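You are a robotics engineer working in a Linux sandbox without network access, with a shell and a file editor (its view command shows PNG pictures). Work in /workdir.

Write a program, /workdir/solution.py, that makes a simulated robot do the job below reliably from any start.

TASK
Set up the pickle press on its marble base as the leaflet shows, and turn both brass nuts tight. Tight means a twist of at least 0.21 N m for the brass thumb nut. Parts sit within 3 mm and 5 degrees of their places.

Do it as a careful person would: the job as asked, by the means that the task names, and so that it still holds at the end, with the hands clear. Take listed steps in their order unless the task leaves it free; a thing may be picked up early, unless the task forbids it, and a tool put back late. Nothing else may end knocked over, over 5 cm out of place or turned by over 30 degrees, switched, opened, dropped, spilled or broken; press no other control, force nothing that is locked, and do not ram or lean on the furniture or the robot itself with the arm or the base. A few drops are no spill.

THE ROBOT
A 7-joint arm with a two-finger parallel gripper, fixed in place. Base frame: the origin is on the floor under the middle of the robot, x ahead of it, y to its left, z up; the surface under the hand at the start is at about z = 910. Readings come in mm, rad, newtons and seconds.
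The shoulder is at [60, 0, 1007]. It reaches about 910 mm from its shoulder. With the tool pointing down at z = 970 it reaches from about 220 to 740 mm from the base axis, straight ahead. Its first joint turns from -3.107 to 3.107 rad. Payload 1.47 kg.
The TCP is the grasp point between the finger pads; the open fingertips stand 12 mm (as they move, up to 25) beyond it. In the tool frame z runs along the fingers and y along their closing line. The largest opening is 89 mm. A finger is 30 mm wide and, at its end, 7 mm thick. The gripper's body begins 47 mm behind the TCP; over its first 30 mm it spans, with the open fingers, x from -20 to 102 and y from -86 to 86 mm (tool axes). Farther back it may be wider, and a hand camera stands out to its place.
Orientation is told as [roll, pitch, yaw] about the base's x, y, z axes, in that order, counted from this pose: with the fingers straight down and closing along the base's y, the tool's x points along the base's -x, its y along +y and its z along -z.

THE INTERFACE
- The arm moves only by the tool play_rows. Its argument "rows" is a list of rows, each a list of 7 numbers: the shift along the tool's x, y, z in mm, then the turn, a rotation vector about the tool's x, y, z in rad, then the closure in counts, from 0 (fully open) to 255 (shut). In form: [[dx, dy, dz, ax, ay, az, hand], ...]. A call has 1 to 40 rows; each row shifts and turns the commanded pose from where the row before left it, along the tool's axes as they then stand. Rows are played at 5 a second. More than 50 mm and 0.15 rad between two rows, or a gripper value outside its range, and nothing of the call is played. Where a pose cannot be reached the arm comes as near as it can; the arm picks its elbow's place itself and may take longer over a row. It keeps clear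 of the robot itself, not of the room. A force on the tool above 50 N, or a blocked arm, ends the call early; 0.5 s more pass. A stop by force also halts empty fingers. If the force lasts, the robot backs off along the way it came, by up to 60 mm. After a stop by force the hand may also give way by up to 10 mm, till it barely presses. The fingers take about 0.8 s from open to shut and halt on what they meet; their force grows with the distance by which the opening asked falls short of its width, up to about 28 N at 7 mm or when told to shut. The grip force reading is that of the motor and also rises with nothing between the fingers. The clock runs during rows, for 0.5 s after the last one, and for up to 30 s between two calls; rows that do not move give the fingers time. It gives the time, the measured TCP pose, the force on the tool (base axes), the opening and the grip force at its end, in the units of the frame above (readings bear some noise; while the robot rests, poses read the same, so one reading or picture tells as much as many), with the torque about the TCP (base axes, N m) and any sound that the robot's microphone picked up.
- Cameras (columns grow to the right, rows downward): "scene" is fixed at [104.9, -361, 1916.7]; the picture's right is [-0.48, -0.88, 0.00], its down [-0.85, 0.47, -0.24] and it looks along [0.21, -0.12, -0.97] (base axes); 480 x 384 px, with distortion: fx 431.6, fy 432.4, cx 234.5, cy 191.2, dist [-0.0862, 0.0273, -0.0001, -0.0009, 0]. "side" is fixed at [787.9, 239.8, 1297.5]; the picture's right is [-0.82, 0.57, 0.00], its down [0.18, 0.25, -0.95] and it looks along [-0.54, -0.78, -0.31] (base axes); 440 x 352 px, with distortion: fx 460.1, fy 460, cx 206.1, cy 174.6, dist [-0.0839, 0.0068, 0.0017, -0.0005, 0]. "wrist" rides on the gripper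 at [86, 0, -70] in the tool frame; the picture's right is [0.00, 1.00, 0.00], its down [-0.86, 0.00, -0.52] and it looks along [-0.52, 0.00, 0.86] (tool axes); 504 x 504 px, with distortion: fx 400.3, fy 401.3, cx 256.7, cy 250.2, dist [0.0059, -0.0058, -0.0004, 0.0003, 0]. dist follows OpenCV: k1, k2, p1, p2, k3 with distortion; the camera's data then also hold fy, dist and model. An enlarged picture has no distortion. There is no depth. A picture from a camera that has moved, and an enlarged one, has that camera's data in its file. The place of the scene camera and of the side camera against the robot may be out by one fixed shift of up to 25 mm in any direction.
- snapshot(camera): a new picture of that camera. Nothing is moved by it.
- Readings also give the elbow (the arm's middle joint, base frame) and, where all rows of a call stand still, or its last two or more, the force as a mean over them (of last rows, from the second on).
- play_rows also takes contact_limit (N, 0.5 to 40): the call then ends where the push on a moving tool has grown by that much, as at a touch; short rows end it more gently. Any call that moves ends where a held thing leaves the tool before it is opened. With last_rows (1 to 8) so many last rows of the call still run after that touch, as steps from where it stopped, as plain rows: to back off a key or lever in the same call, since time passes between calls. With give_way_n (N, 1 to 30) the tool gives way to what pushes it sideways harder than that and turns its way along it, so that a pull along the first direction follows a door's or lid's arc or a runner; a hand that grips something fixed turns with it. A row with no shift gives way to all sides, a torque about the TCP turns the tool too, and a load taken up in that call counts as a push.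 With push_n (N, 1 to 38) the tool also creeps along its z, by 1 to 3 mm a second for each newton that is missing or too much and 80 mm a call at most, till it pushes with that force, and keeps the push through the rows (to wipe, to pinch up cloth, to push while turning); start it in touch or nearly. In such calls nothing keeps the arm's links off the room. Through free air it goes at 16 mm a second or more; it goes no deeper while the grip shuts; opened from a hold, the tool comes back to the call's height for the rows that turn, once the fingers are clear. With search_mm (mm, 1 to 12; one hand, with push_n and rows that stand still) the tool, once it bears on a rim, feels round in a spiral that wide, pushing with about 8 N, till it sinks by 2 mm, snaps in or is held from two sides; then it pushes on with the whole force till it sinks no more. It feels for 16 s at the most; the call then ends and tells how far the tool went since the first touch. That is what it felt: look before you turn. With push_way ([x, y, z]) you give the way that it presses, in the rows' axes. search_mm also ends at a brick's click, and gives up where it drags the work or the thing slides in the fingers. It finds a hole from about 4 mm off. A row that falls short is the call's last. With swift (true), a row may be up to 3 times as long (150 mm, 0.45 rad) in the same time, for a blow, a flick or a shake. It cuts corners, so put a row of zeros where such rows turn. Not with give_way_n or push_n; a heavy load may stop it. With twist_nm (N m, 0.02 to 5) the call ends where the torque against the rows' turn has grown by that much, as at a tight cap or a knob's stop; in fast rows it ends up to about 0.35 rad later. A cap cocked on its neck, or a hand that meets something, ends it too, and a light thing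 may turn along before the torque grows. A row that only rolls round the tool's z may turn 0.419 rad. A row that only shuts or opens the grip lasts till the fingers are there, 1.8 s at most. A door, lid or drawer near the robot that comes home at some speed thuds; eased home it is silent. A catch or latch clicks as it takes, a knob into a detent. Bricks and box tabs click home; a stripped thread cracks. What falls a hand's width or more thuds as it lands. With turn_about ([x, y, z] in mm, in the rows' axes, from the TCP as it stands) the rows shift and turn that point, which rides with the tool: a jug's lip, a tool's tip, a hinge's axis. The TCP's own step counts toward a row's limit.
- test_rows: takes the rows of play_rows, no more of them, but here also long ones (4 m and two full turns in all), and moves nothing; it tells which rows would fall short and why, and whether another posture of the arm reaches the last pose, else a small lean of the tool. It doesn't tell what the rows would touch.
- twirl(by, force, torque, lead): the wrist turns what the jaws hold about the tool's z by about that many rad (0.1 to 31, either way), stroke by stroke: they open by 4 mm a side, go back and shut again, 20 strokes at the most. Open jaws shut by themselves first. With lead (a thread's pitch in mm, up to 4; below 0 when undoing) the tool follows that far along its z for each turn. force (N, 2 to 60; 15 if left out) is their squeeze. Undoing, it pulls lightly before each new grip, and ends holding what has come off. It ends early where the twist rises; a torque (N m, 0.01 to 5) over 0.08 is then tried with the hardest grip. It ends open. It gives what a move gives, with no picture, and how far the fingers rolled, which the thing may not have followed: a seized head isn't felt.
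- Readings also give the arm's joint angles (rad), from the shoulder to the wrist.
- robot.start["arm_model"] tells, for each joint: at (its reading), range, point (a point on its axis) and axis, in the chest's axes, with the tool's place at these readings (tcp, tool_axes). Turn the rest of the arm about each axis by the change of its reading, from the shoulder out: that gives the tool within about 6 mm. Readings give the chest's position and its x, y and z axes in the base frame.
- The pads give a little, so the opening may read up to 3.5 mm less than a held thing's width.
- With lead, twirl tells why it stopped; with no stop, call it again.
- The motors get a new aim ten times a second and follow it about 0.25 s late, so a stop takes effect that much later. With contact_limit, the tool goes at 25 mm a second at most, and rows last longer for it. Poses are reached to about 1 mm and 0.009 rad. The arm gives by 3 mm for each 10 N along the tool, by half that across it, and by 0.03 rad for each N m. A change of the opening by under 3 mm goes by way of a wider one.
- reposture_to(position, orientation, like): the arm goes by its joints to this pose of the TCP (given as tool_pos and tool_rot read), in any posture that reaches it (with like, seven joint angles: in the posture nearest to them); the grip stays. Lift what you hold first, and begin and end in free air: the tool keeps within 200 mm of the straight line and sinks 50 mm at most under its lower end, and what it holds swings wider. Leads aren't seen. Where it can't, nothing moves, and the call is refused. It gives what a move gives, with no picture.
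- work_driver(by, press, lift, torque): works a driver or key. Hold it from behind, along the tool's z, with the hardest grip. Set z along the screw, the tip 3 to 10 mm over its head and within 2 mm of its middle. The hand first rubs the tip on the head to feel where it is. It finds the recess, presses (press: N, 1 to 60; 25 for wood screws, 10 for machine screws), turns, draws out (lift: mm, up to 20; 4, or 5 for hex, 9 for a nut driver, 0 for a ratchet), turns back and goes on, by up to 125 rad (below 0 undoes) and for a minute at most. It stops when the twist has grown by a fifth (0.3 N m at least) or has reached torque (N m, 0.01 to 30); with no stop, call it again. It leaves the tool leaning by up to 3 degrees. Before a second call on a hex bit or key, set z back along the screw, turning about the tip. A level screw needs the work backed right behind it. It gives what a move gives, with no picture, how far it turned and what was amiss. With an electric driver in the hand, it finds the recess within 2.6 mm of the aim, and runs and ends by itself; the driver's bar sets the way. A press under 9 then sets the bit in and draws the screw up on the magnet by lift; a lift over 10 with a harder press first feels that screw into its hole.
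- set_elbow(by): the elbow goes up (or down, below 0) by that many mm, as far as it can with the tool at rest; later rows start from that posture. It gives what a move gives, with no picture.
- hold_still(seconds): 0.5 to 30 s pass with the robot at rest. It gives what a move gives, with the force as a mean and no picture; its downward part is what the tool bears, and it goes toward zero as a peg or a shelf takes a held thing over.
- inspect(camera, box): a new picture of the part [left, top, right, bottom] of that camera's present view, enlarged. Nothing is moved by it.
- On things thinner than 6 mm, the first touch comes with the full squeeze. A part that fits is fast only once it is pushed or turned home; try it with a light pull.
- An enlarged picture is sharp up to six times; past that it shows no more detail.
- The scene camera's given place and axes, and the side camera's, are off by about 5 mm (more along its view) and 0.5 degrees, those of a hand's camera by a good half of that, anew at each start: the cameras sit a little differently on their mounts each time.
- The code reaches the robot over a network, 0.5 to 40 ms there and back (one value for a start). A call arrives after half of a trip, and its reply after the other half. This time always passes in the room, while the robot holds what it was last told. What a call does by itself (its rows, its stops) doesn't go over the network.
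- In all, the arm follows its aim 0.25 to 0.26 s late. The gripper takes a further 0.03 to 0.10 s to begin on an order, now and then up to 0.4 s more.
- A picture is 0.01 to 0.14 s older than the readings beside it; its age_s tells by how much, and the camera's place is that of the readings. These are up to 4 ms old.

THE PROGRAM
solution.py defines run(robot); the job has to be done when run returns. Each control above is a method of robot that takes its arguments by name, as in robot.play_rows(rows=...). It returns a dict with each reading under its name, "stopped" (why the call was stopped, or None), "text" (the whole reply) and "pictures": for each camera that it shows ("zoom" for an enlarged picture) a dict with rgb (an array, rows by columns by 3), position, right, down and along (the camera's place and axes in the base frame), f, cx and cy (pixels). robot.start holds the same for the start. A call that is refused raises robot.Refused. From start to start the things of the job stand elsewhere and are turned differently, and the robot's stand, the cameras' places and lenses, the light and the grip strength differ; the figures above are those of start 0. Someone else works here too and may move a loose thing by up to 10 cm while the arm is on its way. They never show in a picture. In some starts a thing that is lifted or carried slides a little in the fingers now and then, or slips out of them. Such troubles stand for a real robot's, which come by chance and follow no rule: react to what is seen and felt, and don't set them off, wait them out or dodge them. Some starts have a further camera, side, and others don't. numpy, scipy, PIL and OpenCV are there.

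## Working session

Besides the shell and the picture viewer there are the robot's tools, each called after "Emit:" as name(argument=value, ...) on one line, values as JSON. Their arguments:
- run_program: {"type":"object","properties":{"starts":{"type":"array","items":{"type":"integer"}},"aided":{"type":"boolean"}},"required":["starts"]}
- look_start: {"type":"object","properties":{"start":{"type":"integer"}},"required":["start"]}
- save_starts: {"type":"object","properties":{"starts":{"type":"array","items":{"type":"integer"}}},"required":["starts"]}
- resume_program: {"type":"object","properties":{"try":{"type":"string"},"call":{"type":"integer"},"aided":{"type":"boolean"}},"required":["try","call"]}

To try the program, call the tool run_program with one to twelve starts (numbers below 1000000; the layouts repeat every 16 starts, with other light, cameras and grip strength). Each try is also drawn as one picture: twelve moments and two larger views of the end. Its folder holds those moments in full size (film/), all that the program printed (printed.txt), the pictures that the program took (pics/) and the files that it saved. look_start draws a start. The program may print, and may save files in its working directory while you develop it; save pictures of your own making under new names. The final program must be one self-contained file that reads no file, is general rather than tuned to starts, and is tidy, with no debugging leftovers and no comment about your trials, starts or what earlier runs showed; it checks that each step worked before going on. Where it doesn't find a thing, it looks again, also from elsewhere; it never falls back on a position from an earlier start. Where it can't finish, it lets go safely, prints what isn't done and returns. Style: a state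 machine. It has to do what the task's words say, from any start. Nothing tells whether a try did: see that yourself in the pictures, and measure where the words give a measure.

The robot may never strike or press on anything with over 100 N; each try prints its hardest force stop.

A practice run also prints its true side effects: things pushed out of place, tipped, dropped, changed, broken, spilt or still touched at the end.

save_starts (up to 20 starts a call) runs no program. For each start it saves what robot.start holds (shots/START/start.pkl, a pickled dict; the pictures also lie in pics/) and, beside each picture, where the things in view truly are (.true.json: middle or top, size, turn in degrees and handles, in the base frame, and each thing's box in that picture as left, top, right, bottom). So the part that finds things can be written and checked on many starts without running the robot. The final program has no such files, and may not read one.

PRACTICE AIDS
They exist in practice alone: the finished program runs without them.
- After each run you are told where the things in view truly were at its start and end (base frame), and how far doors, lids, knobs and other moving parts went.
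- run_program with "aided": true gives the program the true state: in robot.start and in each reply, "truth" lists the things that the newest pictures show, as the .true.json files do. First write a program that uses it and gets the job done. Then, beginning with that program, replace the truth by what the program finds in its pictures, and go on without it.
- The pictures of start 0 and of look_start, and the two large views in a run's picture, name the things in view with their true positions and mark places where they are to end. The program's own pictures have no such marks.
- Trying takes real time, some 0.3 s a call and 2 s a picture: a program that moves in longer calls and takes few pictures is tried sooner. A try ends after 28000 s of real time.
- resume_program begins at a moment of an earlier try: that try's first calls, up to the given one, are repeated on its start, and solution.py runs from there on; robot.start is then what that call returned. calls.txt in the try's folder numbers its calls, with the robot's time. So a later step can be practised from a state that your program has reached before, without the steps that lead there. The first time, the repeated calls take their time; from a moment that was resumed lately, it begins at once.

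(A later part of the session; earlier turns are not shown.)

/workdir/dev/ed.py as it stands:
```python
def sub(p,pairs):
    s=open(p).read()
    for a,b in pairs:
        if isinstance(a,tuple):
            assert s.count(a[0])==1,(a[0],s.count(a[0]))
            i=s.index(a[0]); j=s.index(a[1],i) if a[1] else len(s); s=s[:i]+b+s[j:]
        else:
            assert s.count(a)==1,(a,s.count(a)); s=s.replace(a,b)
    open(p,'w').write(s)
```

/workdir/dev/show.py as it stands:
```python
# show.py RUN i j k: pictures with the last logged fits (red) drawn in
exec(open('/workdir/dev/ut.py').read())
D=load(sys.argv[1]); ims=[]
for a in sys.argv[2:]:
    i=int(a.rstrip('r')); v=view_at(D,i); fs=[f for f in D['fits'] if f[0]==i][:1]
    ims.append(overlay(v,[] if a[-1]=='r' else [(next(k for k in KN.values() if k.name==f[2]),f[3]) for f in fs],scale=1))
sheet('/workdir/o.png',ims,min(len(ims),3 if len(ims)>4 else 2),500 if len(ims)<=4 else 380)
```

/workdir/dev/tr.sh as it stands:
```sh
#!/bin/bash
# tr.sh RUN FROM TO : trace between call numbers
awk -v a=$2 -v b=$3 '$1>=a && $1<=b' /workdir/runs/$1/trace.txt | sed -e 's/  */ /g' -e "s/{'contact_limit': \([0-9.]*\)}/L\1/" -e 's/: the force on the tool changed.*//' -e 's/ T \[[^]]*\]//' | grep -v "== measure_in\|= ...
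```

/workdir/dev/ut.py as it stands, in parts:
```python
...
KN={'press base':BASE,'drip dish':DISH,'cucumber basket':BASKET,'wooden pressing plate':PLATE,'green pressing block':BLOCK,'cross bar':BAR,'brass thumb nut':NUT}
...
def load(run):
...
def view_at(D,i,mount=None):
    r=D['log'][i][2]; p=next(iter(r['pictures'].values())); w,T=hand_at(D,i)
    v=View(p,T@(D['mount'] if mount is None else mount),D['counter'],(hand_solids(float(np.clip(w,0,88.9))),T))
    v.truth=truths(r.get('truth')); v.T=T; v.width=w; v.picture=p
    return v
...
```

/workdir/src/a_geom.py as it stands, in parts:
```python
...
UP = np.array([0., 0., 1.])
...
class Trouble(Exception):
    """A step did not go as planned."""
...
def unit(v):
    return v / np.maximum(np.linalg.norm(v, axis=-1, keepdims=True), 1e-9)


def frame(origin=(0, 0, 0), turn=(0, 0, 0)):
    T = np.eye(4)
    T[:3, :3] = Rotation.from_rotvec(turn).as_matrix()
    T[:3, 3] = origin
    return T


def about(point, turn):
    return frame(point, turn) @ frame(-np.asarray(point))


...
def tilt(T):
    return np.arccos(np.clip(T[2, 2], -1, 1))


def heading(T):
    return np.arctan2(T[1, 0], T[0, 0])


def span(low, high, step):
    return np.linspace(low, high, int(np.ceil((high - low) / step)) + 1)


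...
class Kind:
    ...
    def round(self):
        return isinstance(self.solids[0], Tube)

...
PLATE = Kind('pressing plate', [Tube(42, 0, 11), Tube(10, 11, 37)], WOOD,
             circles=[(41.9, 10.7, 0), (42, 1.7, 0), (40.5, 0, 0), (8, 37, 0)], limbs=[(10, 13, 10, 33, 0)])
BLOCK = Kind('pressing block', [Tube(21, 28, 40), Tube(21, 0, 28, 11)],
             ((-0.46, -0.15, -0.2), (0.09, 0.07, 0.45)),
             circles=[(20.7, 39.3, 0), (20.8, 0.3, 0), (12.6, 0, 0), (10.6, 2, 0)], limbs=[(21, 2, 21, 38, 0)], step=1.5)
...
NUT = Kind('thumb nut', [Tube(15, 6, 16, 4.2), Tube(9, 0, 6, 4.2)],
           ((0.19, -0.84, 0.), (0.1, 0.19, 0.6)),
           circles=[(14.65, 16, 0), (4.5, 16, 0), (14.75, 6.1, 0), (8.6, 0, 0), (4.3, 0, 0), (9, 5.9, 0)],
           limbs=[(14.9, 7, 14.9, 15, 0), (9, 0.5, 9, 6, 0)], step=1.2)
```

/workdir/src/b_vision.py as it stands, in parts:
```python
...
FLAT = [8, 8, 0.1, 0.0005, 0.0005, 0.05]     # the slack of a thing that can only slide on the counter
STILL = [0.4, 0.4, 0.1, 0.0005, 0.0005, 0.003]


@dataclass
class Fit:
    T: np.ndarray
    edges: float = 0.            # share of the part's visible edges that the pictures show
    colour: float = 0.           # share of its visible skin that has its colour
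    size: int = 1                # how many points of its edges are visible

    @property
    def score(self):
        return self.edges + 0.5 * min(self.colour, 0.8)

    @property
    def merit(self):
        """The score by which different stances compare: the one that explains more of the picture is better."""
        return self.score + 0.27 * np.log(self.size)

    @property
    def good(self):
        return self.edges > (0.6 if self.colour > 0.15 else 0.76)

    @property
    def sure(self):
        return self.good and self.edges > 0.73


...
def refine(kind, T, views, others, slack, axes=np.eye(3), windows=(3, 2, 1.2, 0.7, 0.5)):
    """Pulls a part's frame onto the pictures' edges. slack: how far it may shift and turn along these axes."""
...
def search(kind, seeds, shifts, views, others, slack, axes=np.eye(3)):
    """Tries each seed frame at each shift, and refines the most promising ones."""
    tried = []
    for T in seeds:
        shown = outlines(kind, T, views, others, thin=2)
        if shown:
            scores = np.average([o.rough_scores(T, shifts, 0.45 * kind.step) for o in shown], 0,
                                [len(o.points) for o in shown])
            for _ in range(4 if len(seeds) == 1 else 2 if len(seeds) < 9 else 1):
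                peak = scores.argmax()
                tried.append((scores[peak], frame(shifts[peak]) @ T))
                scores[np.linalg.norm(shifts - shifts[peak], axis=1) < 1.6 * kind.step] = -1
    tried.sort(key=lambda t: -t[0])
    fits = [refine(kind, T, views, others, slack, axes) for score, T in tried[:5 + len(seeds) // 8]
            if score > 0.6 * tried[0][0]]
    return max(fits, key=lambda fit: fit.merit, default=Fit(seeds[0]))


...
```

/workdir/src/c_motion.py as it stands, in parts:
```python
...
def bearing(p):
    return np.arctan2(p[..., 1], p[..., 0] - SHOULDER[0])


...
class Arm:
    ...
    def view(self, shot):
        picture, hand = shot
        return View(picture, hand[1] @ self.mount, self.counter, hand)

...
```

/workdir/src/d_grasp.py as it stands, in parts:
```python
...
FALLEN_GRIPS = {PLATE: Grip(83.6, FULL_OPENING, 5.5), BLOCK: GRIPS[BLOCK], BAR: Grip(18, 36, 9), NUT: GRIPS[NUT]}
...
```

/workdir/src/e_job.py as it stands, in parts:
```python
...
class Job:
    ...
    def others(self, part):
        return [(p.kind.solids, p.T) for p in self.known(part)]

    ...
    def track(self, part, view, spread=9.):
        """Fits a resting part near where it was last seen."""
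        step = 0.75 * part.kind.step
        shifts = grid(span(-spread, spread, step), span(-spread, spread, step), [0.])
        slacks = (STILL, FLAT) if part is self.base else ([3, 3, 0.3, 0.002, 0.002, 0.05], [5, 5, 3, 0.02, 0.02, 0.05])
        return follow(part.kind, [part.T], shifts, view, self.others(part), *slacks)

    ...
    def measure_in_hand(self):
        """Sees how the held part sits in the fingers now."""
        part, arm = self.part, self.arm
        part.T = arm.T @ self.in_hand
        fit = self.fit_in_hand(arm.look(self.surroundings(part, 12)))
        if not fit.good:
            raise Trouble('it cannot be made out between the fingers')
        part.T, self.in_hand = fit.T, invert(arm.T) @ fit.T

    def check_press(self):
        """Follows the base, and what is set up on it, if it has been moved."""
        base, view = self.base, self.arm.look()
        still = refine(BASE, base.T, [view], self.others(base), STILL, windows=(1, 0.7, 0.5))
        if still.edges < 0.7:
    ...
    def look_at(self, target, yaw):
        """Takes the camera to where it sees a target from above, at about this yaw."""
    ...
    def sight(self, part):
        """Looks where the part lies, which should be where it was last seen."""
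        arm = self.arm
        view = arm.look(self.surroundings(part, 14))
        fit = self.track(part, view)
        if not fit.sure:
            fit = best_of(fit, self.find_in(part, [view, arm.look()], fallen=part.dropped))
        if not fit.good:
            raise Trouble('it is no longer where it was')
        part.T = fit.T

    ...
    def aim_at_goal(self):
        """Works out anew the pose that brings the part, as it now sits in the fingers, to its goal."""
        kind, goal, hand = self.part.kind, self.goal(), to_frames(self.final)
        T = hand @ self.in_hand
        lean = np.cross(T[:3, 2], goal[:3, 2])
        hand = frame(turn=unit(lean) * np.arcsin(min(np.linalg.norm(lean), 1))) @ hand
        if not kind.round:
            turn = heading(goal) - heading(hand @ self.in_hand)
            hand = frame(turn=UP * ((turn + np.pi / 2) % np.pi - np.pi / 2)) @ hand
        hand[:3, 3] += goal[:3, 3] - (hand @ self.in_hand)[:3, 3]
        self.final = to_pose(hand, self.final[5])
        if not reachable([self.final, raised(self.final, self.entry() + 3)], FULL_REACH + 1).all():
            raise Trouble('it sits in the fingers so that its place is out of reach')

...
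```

```bash
cd /workdir && dev/tr.sh 023_start44 0 82 150 | grep -v " repos" | cut -c1-150
```

```text
 0 0.0 == locate pressing block
 1 341.6 play_ 2 [476.2, -125.0, 1129.4] [ 0 0 90] F [-0.28, -0.02, 0.13] w 89.2 
 2 343.5 play_ 5 [476.0, -193.8, 1116.8] [ 0 0 90] F [-0.5, -0.4, -0.5] w 89.2 
 5 347.0 play_ 10 [536.3, -159.8, 1117.1] [ 0 0 150] F [-0.5, 0.1, -0.4] w 89.2 
 7 347.8 find e0.83 c0.62 pressing block [ 492.5 -194.5 943.2] yaw 34.6 tilt 90.0 ERR [-0.5 0.5 0.2] (yaw -171 tilt 90)
 7 347.8 == approach pressing block
 8 370.4 play_ 2 [536.1, -159.9, 1117.1] [ 0 0 150] F [0.01, -0.14, -0.13] w 54.2 
 9 373.4 play_ 12 [490.5, -195.1, 1003.4] [ 0 12 -171] F [0.4, 0.4, -1.6] w 54.2 
 11 374.2 follow e0.77 c0.57 pressing block [ 492.3 -194.5 943.2] yaw 9.0 tilt 90.0 ERR [-0.7 0.5 0.2] (yaw -171 tilt 90)
 11 374.2 == take pressing block
 12 376.2 play_ 2 [489.8, -194.1, 994.7] [ 0 12 -171] F [-0.5, -0.2, -0.1] w 54.2 
 14 379.7 play_ 11 L3.0 [490.0, -195.0, 952.9] [ 0 12 -171] F [-0.1, 0.2, -0.4] w 54.2 
 15 379.7 follow e0.87 c0.56 pressing block [ 492.4 -194.4 943.2] yaw 8.7 tilt 90.0 ERR [-0.6 0.6 0.2] (yaw -171 tilt 90)
 16 382.2 play_ 3 [490.0, -195.0, 953.1] [ 0 12 -171] F [0.11, 0.18, 0.16] w 40.3 
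 17 383.8 play_ 5 [490.3, -195.1, 964.9] [ 0 12 -171] F [-1.1, -0.7, -0.2] w 40.3 
 17 383.8 == carry pressing block
 18 386.4 play_ 10 [330.7, -167.1, 983.1] [ 0 12 149] F [-0.1, -0.5, -1.0] w 40.3 
 19 387.2 == put_aside pressing block
 20 388.7 play_ 5 L3.0 [330.9, -166.8, 965.5] [ 0 12 149] F [0.3, 0.2, -0.3] w 40.3 
 22 392.9 play_ 15 L3.0 [330.3, -166.8, 940.8] [ 0 12 149] F [0.0, 0.8, 0.2] w 40.3 stopped in row 15
 22 392.9 == let_go pressing block
 23 394.0 play_ 2 [330.3, -166.7, 940.8] [ 0 12 149] F [-0.12, -0.02, -0.08] w 49.6 
 24 396.2 play_ 8 [325.8, -163.5, 1000.9] [ 0 12 149] F [-0.5, 0.1, 0.0] w 49.6 
 25 396.2 follow e0.88 c0.75 pressing block [ 331.1 -166.7 931.2] yaw -32.5 tilt 88.2 ERR [0.1 0.3 0.2] (yaw 148 tilt 90)
 25 396.2 == approach pressing block
 26 399.3 play_ 2 [325.7, -163.6, 1000.7] [ 0 12 149] F [0.06, 0.05, -0.1] w 57.6 
 27 403.1 play_ 16 [336.4, -159.2, 1002.5] [ 0 0 58] F [-0.4, -0.4, -0.2] w 57.6 
 28 405.6 play_ 10 [335.9, -158.5, 1001.9] [ 0 58 58] F [-0.6, -1.6, 0.4] w 57.6 
 30 406.4 follow e0.84 c0.51 pressing block [ 331. -166.8 931.2] yaw -31.9 tilt 88.2 ERR [0. 0.2 0.2] (yaw 148 tilt 90)
 30 406.4 == take pressing block
 31 409.0 play_ 2 [335.9, -159.3, 993.7] [ 0 58 58] F [0.9, 0.0, -0.2] w 57.6 
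 33 413.2 play_ 15 L3.0 [335.9, -159.1, 937.1] [ 0 58 58] F [0.1, 0.0, -0.8] w 57.6 
 34 413.2 follow e0.87 c0.40 pressing block [ 331. -166.5 930.9] yaw -31.4 tilt 90.6 ERR [-0. 0.5 -0.1] (yaw 148 tilt 90)
 35 416.1 play_ 3 [336.0, -159.1, 937.2] [ 0 58 58] F [-0.03, -0.19, -0.01] w 41.6 
 36 417.7 play_ 5 [335.4, -159.3, 949.0] [ 0 58 58] F [0.2, 0.2, -0.3] w 41.6 
 36 417.7 == carry pressing block
 37 420.9 play_ 13 [336.1, -159.4, 991.2] [ 0 0 58] F [-1.0, 0.0, 0.0] w 41.6 
 38 423.1 play_ 8 [396.5, -99.3, 981.3] [ 0 -30 74] F [-0.1, 0.0, -0.5] w 41.6 
 39 423.8 == put_aside pressing block
 40 425.3 play_ 5 L3.0 [395.4, -99.7, 964.2] [ 0 -30 74] F [-0.6, 0.5, -1.2] w 41.6 
 42 429.4 play_ 15 L3.0 [395.6, -99.4, 940.8] [ 0 -30 74] F [0.8, 0.4, 0.0] w 41.6 stopped in row 14
 43 430.4 play_ 3 L3.0 [395.6, -99.3, 940.6] [ 0 -30 74] F [-1.0, -0.2, 0.7] w 41.6 stopped in row 3
 43 430.4 == let_go pressing block
 44 431.6 play_ 2 [395.6, -99.3, 940.6] [ 0 -30 74] F [0.1, 0.09, -0.04] w 51.5 
 45 433.7 play_ 8 [391.9, -113.1, 997.2] [ 0 -30 74] F [-0.6, -0.1, -0.5] w 51.5 
 46 433.7 follow e0.89 c0.37 pressing block [397.5 -93.1 930.3] yaw -24.7 tilt 0.0 ERR [0.5 0.9 0.3] (yaw 78 tilt 180)
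 46 433.7 == approach pressing block
 47 436.0 play_ 2 [391.8, -113.1, 996.9] [ 0 -30 74] F [0.06, 0.07, -0.08] w 57.3 
 48 438.6 play_ 10 [397.4, -93.9, 997.2] [ 0 0 80] F [-0.2, 0.0, 0.1] w 57.3 
 50 439.3 follow e0.91 c0.41 pressing block [397. -93.9 930.4] yaw -24.7 tilt 0.1 ERR [0. 0.1 0.4] (yaw 78 tilt 180)
 50 439.3 == take pressing block
 51 440.7 play_ 2 [396.8, -93.9, 989.4] [ 0 0 80] F [-0.8, -0.1, 0.5] w 57.3 
 53 444.4 play_ 12 L3.0 [396.4, -94.0, 942.3] [ 0 0 80] F [-0.1, -0.2, 0.6] w 57.3 
 54 444.4 follow e0.92 c0.40 pressing block [397.6 -94.3 930.8] yaw -24.7 tilt 1.0 ERR [ 0.6 -0.3 0.8] (yaw 78 tilt 180)
 55 447.0 play_ 3 [397.0, -93.9, 942.4] [ 0 0 80] F [-0.07, -0.16, -0.17] w 41.9 
 56 448.5 play_ 5 [396.3, -93.7, 954.1] [ 0 0 80] F [0.2, 0.2, -0.7] w 41.9 
 56 448.5 == carry pressing block
 57 451.7 play_ 12 [529.4, -29.5, 1070.9] [ 0 0 90] F [0.2, 0.2, -0.5] w 41.9 
 58 452.4 == set_down pressing block
 59 452.4 follow e0.86 c0.37 pressing block [ 529.5 -30. 1059.8] yaw -15.3 tilt 0.2 ERR [-0.5 0. 0.8] (yaw 88 tilt 180)
 59 452.4 in hand [ 0.3 -0.1 31.7] [-0.002 0. -1. ]
 60 452.4 refine e0.64 c0.39 marble base [529.8 -30.1 984.8] yaw 89.9 tilt 0.0 ERR [-0.2 -0.1 -0.2] (yaw -90 tilt 0)
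 60 452.4 follow e0.65 c0.40 marble base [529.9 -30.1 984.8] yaw 89.9 tilt 0.0 ERR [-0.1 -0.1 -0.2] (yaw -90 tilt 0)
 61 456.0 play_ 1 L3.0 [529.4, -29.7, 1071.5] [ 0 0 90] F [-0.4, -0.1, -0.9] w 41.9 
 62 457.5 play_ 5 L3.0 [529.8, -29.5, 1054.9] [ 0 0 90] F [0.0, 0.0, -0.2] w 41.9 
 64 462.2 play_ 17 L3.0 [530.3, -29.5, 1022.5] [ 0 0 90] F [0.6, 0.7, 0.1] w 41.9 
 65 462.2 follow e0.86 c0.36 pressing block [ 530.3 -24.9 1007.6] yaw -15.3 tilt 1.7 ERR [ 0.3 5.1 -2.4] (yaw 88 tilt 180)
 65 462.2 in hand [-5.2 -0. 34.8] [ 0.03 0. -1. ]
 66 466.6 play_ 10 L3.0 [529.5, -29.4, 1058.4] [ 0 0 90] F [0.5, -0.2, 0.5] w 41.9 
 67 467.5 play_ 2 L3.0 [529.6, -34.2, 1058.4] [ 0 2 90] F [0.3, -0.7, -0.2] w 41.9 
 69 472.2 play_ 17 L3.0 [529.9, -33.6, 1025.7] [ 0 2 90] F [-0.1, 0.8, -0.3] w 41.9 
 70 472.2 follow e0.86 c0.38 pressing block [ 529.8 -29.4 1010.7] yaw -15.4 tilt 0.3 ERR [-0.2 4.6 -2.3] (yaw 88 tilt 178)
 70 472.2 in hand [-5.3 0. 34.9] [ 0.03 0. -1. ]
 70 472.2 == let_go pressing block
 71 475.3 play_ 2 [530.0, -33.6, 1026.1] [ 0 2 90] F [0.08, -0.13, 0.04] w 51.6 
 72 477.4 play_ 8 [529.4, -32.3, 1086.1] [ 0 2 90] F [0.3, 0.7, 0.6] w 51.6 
 72 477.4 == check_placed pressing block
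 73 477.4 follow e0.34 c0.15 pressing block [ 527.9 -36.8 1008.2] yaw -15.3 tilt 1.0 ERR [-3.1 5.2 49.2] (yaw 86 tilt 180)
 73 477.4 !! TROUBLE it is not where it was let go
 73 477.4 == recover pressing block
 74 479.9 play_ 2 [529.3, -32.4, 1085.9] [ 0 2 90] F [0.11, -0.11, 0.2] w 57.6 
 75 482.0 play_ 8 [529.2, -31.1, 1145.9] [ 0 2 90] F [-1.0, 0.1, 0.0] w 57.6 
 75 482.0 == locate pressing block
 76 483.3 play_ 2 [529.2, -31.1, 1145.9] [ 0 2 90] F [0.14, -0.02, 0.04] w 88.4 
 77 485.0 play_ 5 [529.2, -97.6, 1117.2] [ 0 0 90] F [0.0, 0.4, 0.1] w 88.4 
 80 488.4 play_ 10 [589.6, -63.8, 1116.9] [ 0 0 150] F [0.0, 0.4, 0.3] w 88.4 
 82 489.1 find e0.59 c0.37 pressing block [400.6 156.7 960.7] yaw 150.1 tilt 44.1 ERR [-130.4 198.7 1.7] (yaw 86 tilt 180)
 82 489.1 find e0.73 c0.29 pressing block [443.8 122.6 998. ] yaw 119.2 tilt 35.8 ERR [-87.2 164.6 39. ] (yaw 86 tilt 180)
```

```bash
cd /workdir && python3 dev/show.py 023_start44 4r 7 11 25 30 46
```

```text
(no output)
```

View /workdir/o.png

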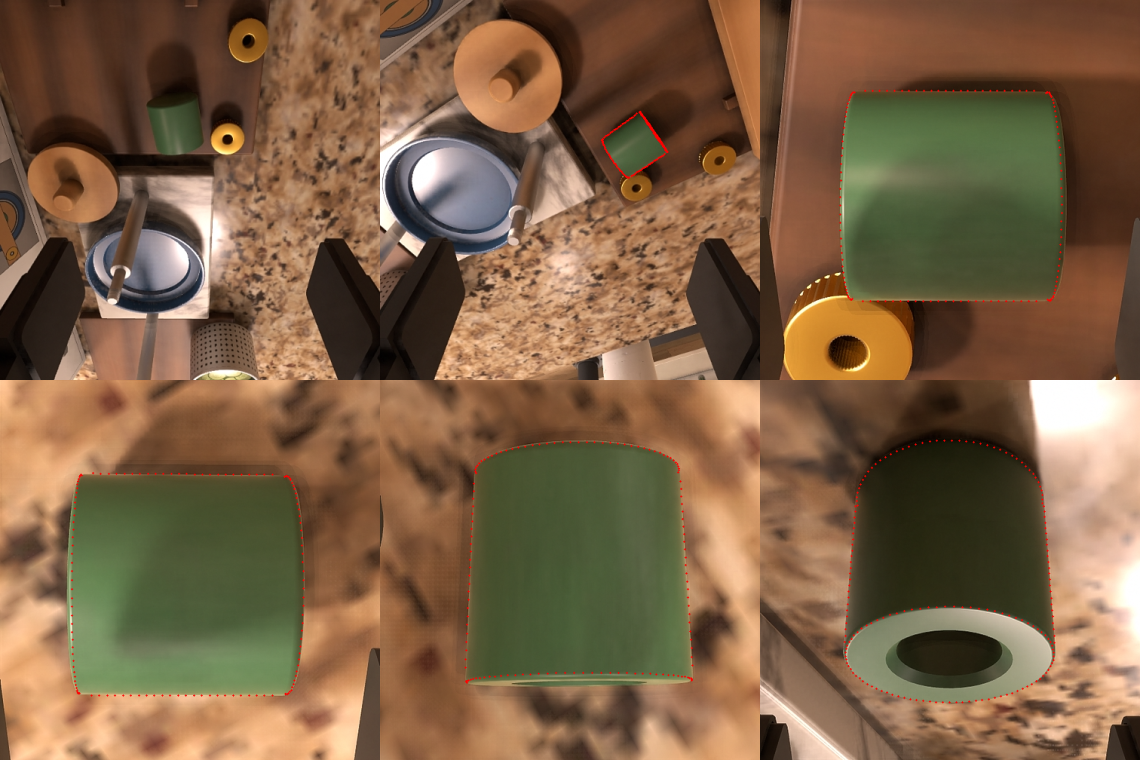

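```bash
cd /workdir && cat > /tmp/d10.py <<'E'
exec(open('/workdir/dev/ut.py').read())
def test(run,ids):
    D=load(run)
    for i in ids:
        n,w,name,T,e,c=[f for f in D['fits'] if f[0]==i][0]; k=next(k for k in KN.values() if k.name==name); v=view_at(D,i)
        mid=FALLEN_GRIPS[k].middle
        a=refine(k,T,[v],[],[5,5,3,.02,.02,.05]); b=refine(k,T@about(UP*mid,[np.pi,0,0]),[v],[],[5,5,3,.02,.02,.05])
        print(run,i,name,f'same e{a.edges:.2f} n{a.size} m{a.merit:.2f} | twin e{b.edges:.2f} n{b.size} m{b.merit:.2f}', round(b.merit-a.merit,2), [t['tilt'] for kk,_,t in v.truth if kk is k],round(np.degrees(tilt(T))))
test('023_start44',[11,15,25,30,34,46,50,54])
test('022_start44',[144,148,167,171,188,192])
test('022_start45',[195,199])
test('022_start42',[177])
test('021_start37',[152,155,172,184,189,239])
E
python3 /tmp/d10.py
```

```text
023_start44 11 pressing block same e0.77 n136 m2.39 | twin e0.79 n136 m2.42 0.02 [90] 90
023_start44 15 pressing block same e0.86 n133 m2.47 | twin e0.87 n133 m2.47 0.0 [90] 90
023_start44 25 pressing block same e0.87 n135 m2.57 | twin e0.86 n135 m2.51 -0.06 [90] 88
023_start44 30 pressing block same e0.79 n137 m2.31 | twin e0.88 n233 m2.63 0.32 [90] 88
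023_start44 34 pressing block same e0.87 n133 m2.40 | twin e0.90 n231 m2.64 0.24 [90] 91
023_start44 46 pressing block same e0.92 n178 m2.50 | twin e0.93 n257 m2.54 0.04 [180] 0
023_start44 50 pressing block same e0.91 n176 m2.52 | twin e0.94 n273 m2.54 0.02 [180] 0
023_start44 54 pressing block same e0.92 n177 m2.52 | twin e0.93 n262 m2.51 -0.01 [180] 1
022_start44 144 pressing plate same e0.92 n230 m2.75 | twin e0.66 n254 m2.53 -0.22 [22] 22
022_start44 148 pressing plate same e0.88 n210 m2.66 | twin e0.64 n223 m2.43 -0.22 [22] 22
022_start44 167 pressing block same e0.89 n176 m2.37 | twin e0.64 n267 m2.16 -0.21 [0] 0
022_start44 171 pressing block same e0.90 n176 m2.35 | twin e0.64 n263 m2.16 -0.19 [0] 0
022_start44 188 pressing block same e0.92 n176 m2.49 | twin e0.94 n268 m2.48 -0.01 [180] 0
022_start44 192 pressing block same e0.93 n176 m2.49 | twin e0.93 n263 m2.44 -0.05 [180] 0
022_start45 195 pressing block same e0.88 n178 m2.67 | twin e0.68 n258 m2.44 -0.23 [44] 45
022_start45 199 pressing block same e0.86 n178 m2.48 | twin e0.68 n254 m2.43 -0.05 [44] 43
022_start42 177 pressing plate same e0.66 n218 m2.47 | twin e0.81 n226 m2.65 0.17 [178] 2Traceback (most recent call last):
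  File "/tmp/d10.py", line 13, in <module>
    test('021_start37',[152,155,172,184,189,239])
    ~~~~^^^^^^^^^^^^^^^^^^^^^^^^^^^^^^^^^^^^^^^^^
  File "/tmp/d10.py", line 5, in test
    n,w,name,T,e,c=[f for f in D['fits'] if f[0]==i][0]; k=next(k for k in KN.values() if k.name==name); v=view_at(D,i)
                   ~~~~~~~~~~~~~~~~~~~~~~~~~~~~~~~~~^^^
IndexError: list index out of range
```

```bash
cd /workdir && cat > /tmp/e3.py <<'E'
exec(open('/workdir/dev/ed.py').read())
sub('/workdir/src/b_vision.py',[
("""    @property
    def score(self):
        return self.edges + 0.5 * min(self.colour, 0.8)
""","""    @property
    def bonus(self):
        return 0.5 * min(self.colour, 0.8)

    @property
    def score(self):
        return self.edges + self.bonus
"""),
("return self.score + 0.27 * np.log(self.size)","return self.edges + 0.27 * np.log(self.size)"),
("key=lambda fit: fit.merit, default","key=lambda fit: fit.merit + fit.bonus, default"),
])
sub('/workdir/src/e_job.py',[
("""        if not fit.good:
            raise Trouble('it is no longer where it was')
        part.T = fit.T
""","""        if not fit.good:
            raise Trouble('it is no longer where it was')
        part.T = fit.T
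        if part.dropped and part.kind in (PLATE, BLOCK, NUT):
            flipped = fit.T @ about(UP * FALLEN_GRIPS[part.kind].middle, [np.pi, 0, 0])
            same, other = (refine(part.kind, T, [view], self.others(part), LOOSE) for T in (fit.T, flipped))
            part.T = other.T if other.merit > same.merit + 0.06 else fit.T
"""),
("[5, 5, 3, 0.02, 0.02, 0.05])","LOOSE)"),
])
sub('/workdir/src/b_vision.py',[("STILL = [0.4, 0.4, 0.1, 0.0005, 0.0005, 0.003]\n","STILL = [0.4, 0.4, 0.1, 0.0005, 0.0005, 0.003]\nLOOSE = [5, 5, 3, 0.02, 0.02, 0.05]\n")])
E
python3 /tmp/e3.py; sed -i "s/\[152,155,172,184,189,239\]/[155,172,184,189,239]/" /tmp/d10.py; python3 /tmp/d10.py
```

```text
023_start44 11 pressing block same e0.77 n136 m2.10 | twin e0.79 n136 m2.12 0.02 [90] 90
023_start44 15 pressing block same e0.86 n133 m2.18 | twin e0.87 n133 m2.19 0.01 [90] 90
023_start44 25 pressing block same e0.87 n135 m2.20 | twin e0.86 n135 m2.19 -0.01 [90] 88
023_start44 30 pressing block same e0.79 n137 m2.12 | twin e0.88 n233 m2.35 0.23 [90] 88
023_start44 34 pressing block same e0.87 n133 m2.19 | twin e0.90 n231 m2.37 0.18 [90] 91
023_start44 46 pressing block same e0.92 n178 m2.32 | twin e0.93 n257 m2.43 0.1 [180] 0
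023_start44 50 pressing block same e0.91 n176 m2.31 | twin e0.94 n273 m2.46 0.15 [180] 0
023_start44 54 pressing block same e0.92 n177 m2.31 | twin e0.93 n262 m2.43 0.12 [180] 1
022_start44 144 pressing plate same e0.92 n230 m2.39 | twin e0.66 n254 m2.16 -0.23 [22] 22
022_start44 148 pressing plate same e0.88 n210 m2.32 | twin e0.64 n223 m2.10 -0.22 [22] 22
022_start44 167 pressing block same e0.89 n176 m2.28 | twin e0.64 n267 m2.15 -0.13 [0] 0
022_start44 171 pressing block same e0.90 n176 m2.30 | twin e0.64 n263 m2.15 -0.15 [0] 0
022_start44 188 pressing block same e0.92 n176 m2.31 | twin e0.94 n268 m2.45 0.14 [180] 0
022_start44 192 pressing block same e0.93 n176 m2.33 | twin e0.93 n263 m2.43 0.1 [180] 0
022_start45 195 pressing block same e0.88 n178 m2.28 | twin e0.68 n258 m2.17 -0.1 [44] 45
022_start45 199 pressing block same e0.86 n178 m2.26 | twin e0.68 n254 m2.18 -0.08 [44] 43
022_start42 177 pressing plate same e0.66 n218 m2.12 | twin e0.81 n226 m2.27 0.16 [178] 2
021_start37 155 thumb nut same e0.79 n160 m2.16 | twin e0.59 n228 m2.05 -0.11 [0, 0] 0
021_start37 172 thumb nut same e0.67 n164 m2.04 | twin e0.64 n239 m2.12 0.08 [180, 0] 12
021_start37 184 thumb nut same e0.80 n167 m2.18 | twin e0.89 n247 m2.38 0.2 [180, 0] 0
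021_start37 189 thumb nut same e0.81 n160 m2.18 | twin e0.84 n241 m2.32 0.14 [180, 0] 0
021_start37 239 thumb nut same e0.82 n164 m2.20 | twin e0.89 n245 m2.38 0.18 [180, 0] 0
```

```bash
cd /workdir && sed -i 's/other.merit > same.merit + 0.06/other.merit > same.merit + 0.04/' src/e_job.py && python3 dev/mk.py 021_start40 101 '_SALT=1; _N=2; _WHICH="block bar nut".split(); _WHEN=(0.25,0.65)' dev/drop.py
```

```text
1791 solution.py
[('drip dish', np.True_), ('cucumber basket', np.True_), ('pressing plate', np.True_), ('pressing block', np.False_), ('cross bar', np.False_), ('thumb nut', np.False_), ('thumb nut', np.False_)]
```

Emit:
resume_program(try="021_start40", call=101, aided=true)

```text
start 40: the program ran to its end; ended at 344 s after 106 calls; force stops 0; side effects: none; picture: runs/024_start40/film.png
truly, at the start (base frame, mm): press base middle [389.0, -502.0, 985.0], turned -135.0 degrees; drip dish middle [594.0, -370.0, 934.0], turned -135.0 degrees; cucumber basket middle [502.0, -250.0, 955.0], turned 26.0 degrees; wooden pressing plate middle [312.0, -672.0, 940.0], turned -135.0 degrees; green pressing block middle [225.0, -634.0, 942.0], turned 38.0 degrees; cross bar middle [196.0, -695.0, 939.0], turned -45.0 degrees; brass thumb nut middle [248.0, -573.0, 930.0], turned 146.0 degrees; brass thumb nut middle [177.0, -577.0, 930.0], turned 158.0 degrees; blender plug middle [-53.0, -562.0, 1060.0], turned 135.0 degrees
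truly, at the end (base frame, mm): press base middle [389.0, -502.0, 985.0], turned -135.0 degrees; drip dish middle [389.0, -503.0, 946.0], turned -135.0 degrees; cucumber basket middle [389.0, -503.0, 972.0], turned 26.0 degrees; wooden pressing plate middle [390.0, -503.0, 1001.0], turned -120.0 degrees; green pressing block middle [240.0, -467.0, 931.0], turned 111.0 degrees; cross bar middle [196.0, -695.0, 939.0], turned -45.0 degrees; brass thumb nut middle [248.0, -573.0, 930.0], turned 146.0 degrees; brass thumb nut middle [177.0, -577.0, 930.0], turned 158.0 degrees; bar board middle [241.0, -650.0, 920.0], turned -135.0 degrees; blender plug middle [-53.0, -562.0, 1060.0], turned 135.0 degrees; blender cord middle [153.0, -765.0, 925.0]; pickle press leaflet middle [544.0, -615.0, 1055.0], turned -135.0 degrees; dish board middle [537.0, -353.0, 916.0], turned -135.0 degrees; wine glass middle [410.0, -860.0, 1032.0], turned -135.0 degrees
truly, parts that move: cancel button slides from 0 (shut) to 2 (open) mm: -0 at the start, -0 to -0 on the way, -0 at the end; bowl cupboard drawer slides from 0 (shut) to 475 (open) mm: 0 at the start, 0 to 0 on the way, 0 at the end; browning dial turns from 0 (shut) to 250 (open) degrees: 0 at the start, 0 to 0 on the way, 0 at the end; toaster lever slides from 0 (shut) to 48 (open) mm: -0 at the start, -0 to -0 on the way, -0 at the end; blender speed dial turns from 0 (shut) to 120 (open) degrees: 0 at the start, 0 to 0 on the way, 0 at the end
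pressing block: it slipped out of the fingers
Not done: pressing block, cross bar, thumb nut, thumb nut
```

```bash
cd /workdir && dev/tr.sh 024_start40 12 110 150 | grep -v " repos" | cut -c1-140 | head -70
```

```text
 12 191.8 hold_ {'seconds': 1.5} [302.8, -495.4, 1050.1] [ 0 0 90] F [-0.2, 0.06, -0.15] w 51.4 
 13 193.0 play_ 2 [302.8, -495.4, 1050.1] [ 0 0 90] F [0.14, 0.01, -0.02] w 58.3 
 14 195.1 play_ 8 [303.1, -494.8, 1109.3] [ 0 0 90] F [0.4, 0.2, 0.7] w 58.3 
 14 195.1 == locate pressing block
 15 196.4 play_ 2 [303.0, -494.8, 1109.3] [ 0 0 90] F [0.32, -0.06, -0.07] w 88.7 
 16 197.9 play_ 4 [296.9, -553.9, 1114.9] [ 0 0 90] F [-0.3, -0.5, 1.2] w 88.7 
 19 201.4 play_ 10 [357.2, -519.8, 1116.7] [ 0 0 150] F [-0.6, -0.7, -0.2] w 88.7 
 21 202.1 find e0.87 c0.59 pressing block [ 253.9 -484.9 930.1] yaw 126.5 tilt 89.7 ERR [-0.1 0.1 -0.9] (yaw 39 tilt 90)
 21 202.1 == approach pressing block
 22 211.2 play_ 2 [357.6, -521.0, 1116.5] [ 0 0 150] F [-0.27, -0.11, 0.1] w 57.8 
 23 213.8 play_ 10 [250.0, -482.1, 1004.1] [ 0 24 129] F [0.0, 0.2, -0.1] w 57.8 
 25 214.5 follow e0.85 c0.54 pressing block [ 254.4 -485.5 930.3] yaw 39.0 tilt 89.7 ERR [ 0.4 -0.5 -0.7] (yaw 39 tilt 90)
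 25 214.5 refine e0.89 c0.47 pressing block [ 254.5 -485.7 931.4] yaw 38.9 tilt 89.7 ERR [ 0.5 -0.7 0.4] (yaw 39 tilt 90)
 25 214.5 refine e0.85 c0.45 pressing block [ 254.8 -486. 931.5] yaw 38.7 tilt 90.6 ERR [ 0.8 -1. 0.5] (yaw 39 tilt 90)
 25 214.5 == take pressing block
 26 217.1 play_ 2 [251.5, -482.9, 997.0] [ 0 24 129] F [0.3, 1.0, 0.0] w 57.8 
 28 221.3 play_ 15 L3.0 [252.9, -483.6, 939.4] [ 0 24 129] F [-0.1, 0.3, -0.6] w 57.8 
 29 221.3 follow e0.87 c0.42 pressing block [ 254.2 -485.6 930.7] yaw 39.1 tilt 89.7 ERR [ 0.2 -0.6 -0.3] (yaw 39 tilt 90)
 30 223.4 play_ 3 [252.9, -483.7, 939.8] [ 0 24 129] F [-0.08, 0.26, 0.24] w 41.6 
 31 224.9 play_ 5 [252.0, -483.0, 951.1] [ 0 24 129] F [-1.2, 0.2, -0.6] w 41.6 
 31 224.9 == carry pressing block
 32 228.6 play_ 15 [237.8, -468.1, 981.3] [ 0 24 -159] F [0.6, -0.1, -0.3] w 41.6 
 33 229.3 == put_aside pressing block
 34 230.8 play_ 5 L3.0 [237.6, -467.8, 965.9] [ 0 24 -159] F [-0.7, 0.0, -0.3] w 41.6 
 36 235.2 play_ 15 L3.0 [237.8, -468.1, 939.6] [ 0 24 -159] F [0.8, -0.4, 0.1] w 41.6 stopped in row 15
 36 235.2 == let_go pressing block
 37 236.3 play_ 2 [237.8, -468.1, 939.6] [ 0 24 -159] F [-0.37, -0.21, 0.08] w 51.5 
 38 238.4 play_ 8 [226.4, -471.9, 996.8] [ 0 24 -159] F [-0.6, -0.1, 0.5] w 51.5 
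 39 238.4 follow e0.85 c0.59 pressing block [ 240.3 -467.5 931.1] yaw 111.2 tilt 89.9 ERR [ 0.3 -0.5 0.1] (yaw 111 tilt 90)
 39 238.4 refine e0.86 c0.57 pressing block [ 240.3 -467.5 931.7] yaw 110.7 tilt 89.2 ERR [ 0.3 -0.5 0.7] (yaw 111 tilt 90)
 39 238.4 refine e0.82 c0.60 pressing block [ 240.8 -467.3 931.6] yaw 110.8 tilt 90.6 ERR [ 0.8 -0.3 0.6] (yaw 111 tilt 90)
 39 238.4 == approach pressing block
 40 241.5 play_ 2 [226.5, -471.9, 996.6] [ 0 24 -159] F [0.11, 0.12, 0.4] w 57.7 
 41 243.7 play_ 8 [232.3, -471.0, 1000.3] [ 0 0 -159] F [-0.2, -0.1, -1.2] w 57.7 
 42 246.2 play_ 10 [231.9, -470.7, 999.4] [ 0 60 -158] F [0.2, 0.2, -0.2] w 57.7 
 44 247.0 follow e0.79 c0.31 pressing block [ 239.6 -467.8 932.5] yaw 112.5 tilt 91.3 ERR [-0.4 -0.8 1.5] (yaw 111 tilt 90)
 44 247.0 refine e0.79 c0.33 pressing block [ 239.8 -467.8 932.1] yaw 112.9 tilt 91.7 ERR [-0.2 -0.8 1.1] (yaw 111 tilt 90)
 44 247.0 refine e0.82 c0.50 pressing block [ 240. -467.6 932.8] yaw 110.1 tilt 91.4 ERR [-0. -0.6 1.8] (yaw 111 tilt 90)
 44 247.0 == approach pressing block
 45 250.1 play_ 2 [232.1, -470.6, 1001.3] [ 0 60 -158] F [0.24, 0.32, -0.03] w 57.7 
 46 252.7 play_ 10 [232.4, -469.5, 1001.5] [ 0 0 -158] F [-0.1, 0.0, -0.3] w 57.7 
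 47 254.0 play_ 4 [240.1, -466.7, 997.1] [ 0 0 -159] F [0.3, -0.6, -0.3] w 57.7 
 49 254.7 follow e0.91 c0.79 pressing block [ 240.6 -467.2 931. ] yaw 111.6 tilt 89.5 ERR [ 0.6 -0.2 -0. ] (yaw 111 tilt 90)
 49 254.7 refine e0.91 c0.79 pressing block [ 240.6 -467.2 930.9] yaw 111.9 tilt 89.2 ERR [ 0.6 -0.2 -0.1] (yaw 111 tilt 90)
 49 254.7 refine e0.91 c0.58 pressing block [ 240.3 -467.3 931.1] yaw 111.4 tilt 90.3 ERR [ 0.3 -0.3 0.1] (yaw 111 tilt 90)
 49 254.7 == approach pressing block
 50 257.6 play_ 2 [239.5, -467.4, 996.9] [ 0 0 -159] F [-0.05, 0.36, -0.15] w 57.7 
 51 259.0 play_ 4 [231.1, -470.4, 1002.3] [ 0 0 -159] F [-1.2, -0.1, 0.3] w 57.7 
 52 261.6 play_ 10 [231.9, -470.5, 1001.5] [ 0 60 -158] F [-1.2, -0.4, 0.1] w 57.7 
 54 262.3 follow e0.75 c0.36 pressing block [ 239.5 -467.5 931.1] yaw 111.7 tilt 90.3 ERR [-0.5 -0.5 0.1] (yaw 111 tilt 90)
 54 262.3 refine e0.79 c0.32 pressing block [ 239.1 -467.6 932.2] yaw 112.3 tilt 91.1 ERR [-0.9 -0.6 1.2] (yaw 111 tilt 90)
 54 262.3 refine e0.79 c0.54 pressing block [ 240.2 -467.2 931.4] yaw 112.8 tilt 88.0 ERR [ 0.2 -0.2 0.4] (yaw 111 tilt 90)
 54 262.3 == approach pressing block
 55 265.2 play_ 2 [231.9, -470.3, 1001.4] [ 0 60 -158] F [-0.19, -0.05, 0.11] w 57.7 
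 56 267.8 play_ 10 [231.5, -470.8, 1001.3] [ 0 0 -159] F [-0.2, 0.3, 0.6] w 57.7 
 57 269.2 play_ 4 [239.8, -468.0, 995.7] [ 0 0 -159] F [-0.5, -0.8, -0.1] w 57.7 
 59 269.9 follow e0.92 c0.78 pressing block [ 240.3 -467.2 930.9] yaw 112.1 tilt 89.1 ERR [ 0.3 -0.2 -0.1] (yaw 111 tilt 90)
 59 269.9 refine e0.92 c0.78 pressing block [ 240.3 -467.2 930.9] yaw 112.0 tilt 89.2 ERR [ 0.3 -0.2 -0.1] (yaw 111 tilt 90)
 59 269.9 refine e0.92 c0.58 pressing block [ 240.1 -467.3 931. ] yaw 111.6 tilt 90.3 ERR [ 0.1 -0.3 0. ] (yaw 111 tilt 90)
 59 269.9 == approach pressing block
 60 272.7 play_ 2 [239.9, -467.1, 995.9] [ 0 0 -159] F [-0.1, 0.1, -0.12] w 57.7 
 61 274.1 play_ 4 [232.0, -471.3, 1001.5] [ 0 0 -159] F [-0.7, -0.1, -0.9] w 57.7 
 62 276.6 play_ 10 [231.1, -470.9, 1001.7] [ 0 60 -158] F [0.0, -0.1, -0.3] w 57.7 
 64 277.4 follow e0.78 c0.31 pressing block [ 239.4 -467.7 932. ] yaw 112.5 tilt 91.2 ERR [-0.6 -0.7 1. ] (yaw 111 tilt 90)
 64 277.4 refine e0.78 c0.32 pressing block [ 239.6 -467.6 931.9] yaw 113.0 tilt 91.7 ERR [-0.4 -0.6 0.9] (yaw 111 tilt 90)
 64 277.4 refine e0.79 c0.51 pressing block [ 239.7 -467.5 932.8] yaw 110.3 tilt 91.2 ERR [-0.3 -0.5 1.8] (yaw 111 tilt 90)
 64 277.4 == approach pressing block
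 65 280.4 play_ 2 [231.3, -470.7, 1001.5] [ 0 60 -158] F [-0.07, 0.19, 0.15] w 57.7 
 66 283.0 play_ 10 [231.4, -470.0, 1001.2] [ 0 0 -159] F [0.6, 0.3, 0.3] w 57.7 
 67 284.3 play_ 4 [239.5, -467.5, 997.5] [ 0 0 -159] F [0.3, 0.1, 0.1] w 57.7 
```

```bash
cd /workdir && cat > /tmp/e4.py <<'E'
exec(open('/workdir/dev/ed.py').read())
sub('/workdir/src/e_job.py',[
("""        if part.dropped and part.kind in (PLATE, BLOCK, NUT):
""","""        shows_a_face = abs(unit(view.eye - part.middle) @ fit.T[:3, 2]) > 0.3
        if part.dropped and part.kind in (PLATE, BLOCK, NUT) and shows_a_face:
"""),
('''        """Looks where the part lies, which should be where it was last seen."""''','''        """Looks where the part lies, which should be where it was last seen, and after a fall which way up it is."""'''),
("""        part.T = fit.T
        return self.approach

    # ------------------------------------------------------------ picking up
""","""        part.T = fit.T
        if part.kind is BLOCK and abs(part.T[2, 2]) < 0.5:    # only a look at one of its ends tells where its hole is
            self.look_at(part.middle, np.arctan2(part.T[1, 2], part.T[0, 2]))
            self.sight(part)
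        return self.approach

    # ------------------------------------------------------------ picking up
"""),
])
E
python3 /tmp/e4.py; grep -n "def look_at" -A12 src/e_job.py
```

```text
161:    def look_at(self, target, yaw):
162-        """Takes the camera to where it sees a target from above, at about this yaw."""
163-        room, body = self.room(), self.body()
164-        for turn in rad(sorted(range(-300, 301, 30), key=abs)):
165-            around = bearing(target) + np.clip(yaw + turn - bearing(target), rad(35), rad(325))
166-            pose = viewpoint(target, around, 0., 300)
167-            pose[2] = max(pose[2], room.lowest(pose, body, self.floor())[0])
168-            if pose[2] < 1200:
169-                self.travel(within_reach(pose))
170-                return self.arm.look()
171-        raise Trouble('there is no room for a look')
172-
173-    def tour(self):
```

```bash
cd /workdir && cat > /tmp/e4.py <<'E'
exec(open('/workdir/dev/ed.py').read())
sub('/workdir/src/e_job.py',[
("""            self.look_at(part.middle, np.arctan2(part.T[1, 2], part.T[0, 2]))
""","""            ahead = bearing(part.middle)
            self.look_at(part.middle, ahead + np.pi + lined_up(np.arctan2(part.T[1, 2], part.T[0, 2]) - ahead))
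"""),
("""            turn = heading(goal) - heading(hand @ self.in_hand)
            hand = frame(turn=UP * ((turn + np.pi / 2) % np.pi - np.pi / 2)) @ hand
""","""            hand = frame(turn=UP * lined_up(heading(goal) - heading(hand @ self.in_hand))) @ hand
"""),
])
sub('/workdir/src/a_geom.py',[("def span(low",'''def lined_up(turn):
    """The smallest turn that lays a line as this one does."""
    return (turn + np.pi / 2) % np.pi - np.pi / 2


def span(low''')])
E
python3 /tmp/e4.py; python3 dev/mk.py 021_start40 101 '_SALT=1; _N=2; _WHICH="block bar nut".split(); _WHEN=(0.25,0.65)' dev/drop.py
```

```text
1800 solution.py
[('drip dish', np.True_), ('cucumber basket', np.True_), ('pressing plate', np.True_), ('pressing block', np.False_), ('cross bar', np.False_), ('thumb nut', np.False_), ('thumb nut', np.False_)]
```

Emit:
resume_program(try="021_start40", call=101, aided=true)

```text
start 40: the program ran to its end; ended at 1304 s after 527 calls; force stops 0; side effects: none; picture: runs/025_start40/film.png
truly, at the start (base frame, mm): press base middle [389.0, -502.0, 985.0], turned -135.0 degrees; drip dish middle [594.0, -370.0, 934.0], turned -135.0 degrees; cucumber basket middle [502.0, -250.0, 955.0], turned 26.0 degrees; wooden pressing plate middle [312.0, -672.0, 940.0], turned -135.0 degrees; green pressing block middle [225.0, -634.0, 942.0], turned 38.0 degrees; cross bar middle [196.0, -695.0, 939.0], turned -45.0 degrees; brass thumb nut middle [248.0, -573.0, 930.0], turned 146.0 degrees; brass thumb nut middle [177.0, -577.0, 930.0], turned 158.0 degrees; blender plug middle [-53.0, -562.0, 1060.0], turned 135.0 degrees
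truly, at the end (base frame, mm): press base middle [389.0, -502.0, 985.0], turned -135.0 degrees; drip dish middle [389.0, -503.0, 946.0], turned -135.0 degrees; cucumber basket middle [390.0, -503.0, 972.0], turned 27.0 degrees; wooden pressing plate middle [391.0, -502.0, 1001.0], turned -120.0 degrees; green pressing block middle [391.0, -501.0, 1014.0], turned -84.0 degrees; cross bar middle [389.0, -502.0, 1044.0], turned 45.0 degrees; brass thumb nut middle [-254.0, 82.0, 8.0], turned 102.0 degrees; brass thumb nut middle [177.0, -577.0, 930.0], turned 158.0 degrees; blender plug middle [-53.0, -562.0, 1060.0], turned 135.0 degrees; pickle press leaflet middle [544.0, -615.0, 1055.0], turned -135.0 degrees
truly, parts that move: bowl cupboard drawer slides from 0 (shut) to 475 (open) mm: 0 at the start, 0 to 0 on the way, 0 at the end; cancel button slides from 0 (shut) to 2 (open) mm: -0 at the start, -0 to -0 on the way, -0 at the end; browning dial turns from 0 (shut) to 250 (open) degrees: 0 at the start, 0 to 0 on the way, 0 at the end; blender speed dial turns from 0 (shut) to 120 (open) degrees: 0 at the start, 0 to 0 on the way, 0 at the end
pressing block: it slipped out of the fingers
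pressing block: it is no longer where it was
pressing block: it slipped out of the fingers
cross bar: it slipped out of the fingers
cross bar: it slipped out of the fingers
thumb nut: it slipped out of the fingers
thumb nut: it is no longer where it was
thumb nut: the hand finds no way to take it
thumb nut: the hand finds no way to take it
thumb nut: the hand finds no way to take it
thumb nut: the hand finds no way to take it
thumb nut: it is nowhere to be seen
thumb nut: the hand finds no way to take it
Not done: thumb nut, thumb nut
```

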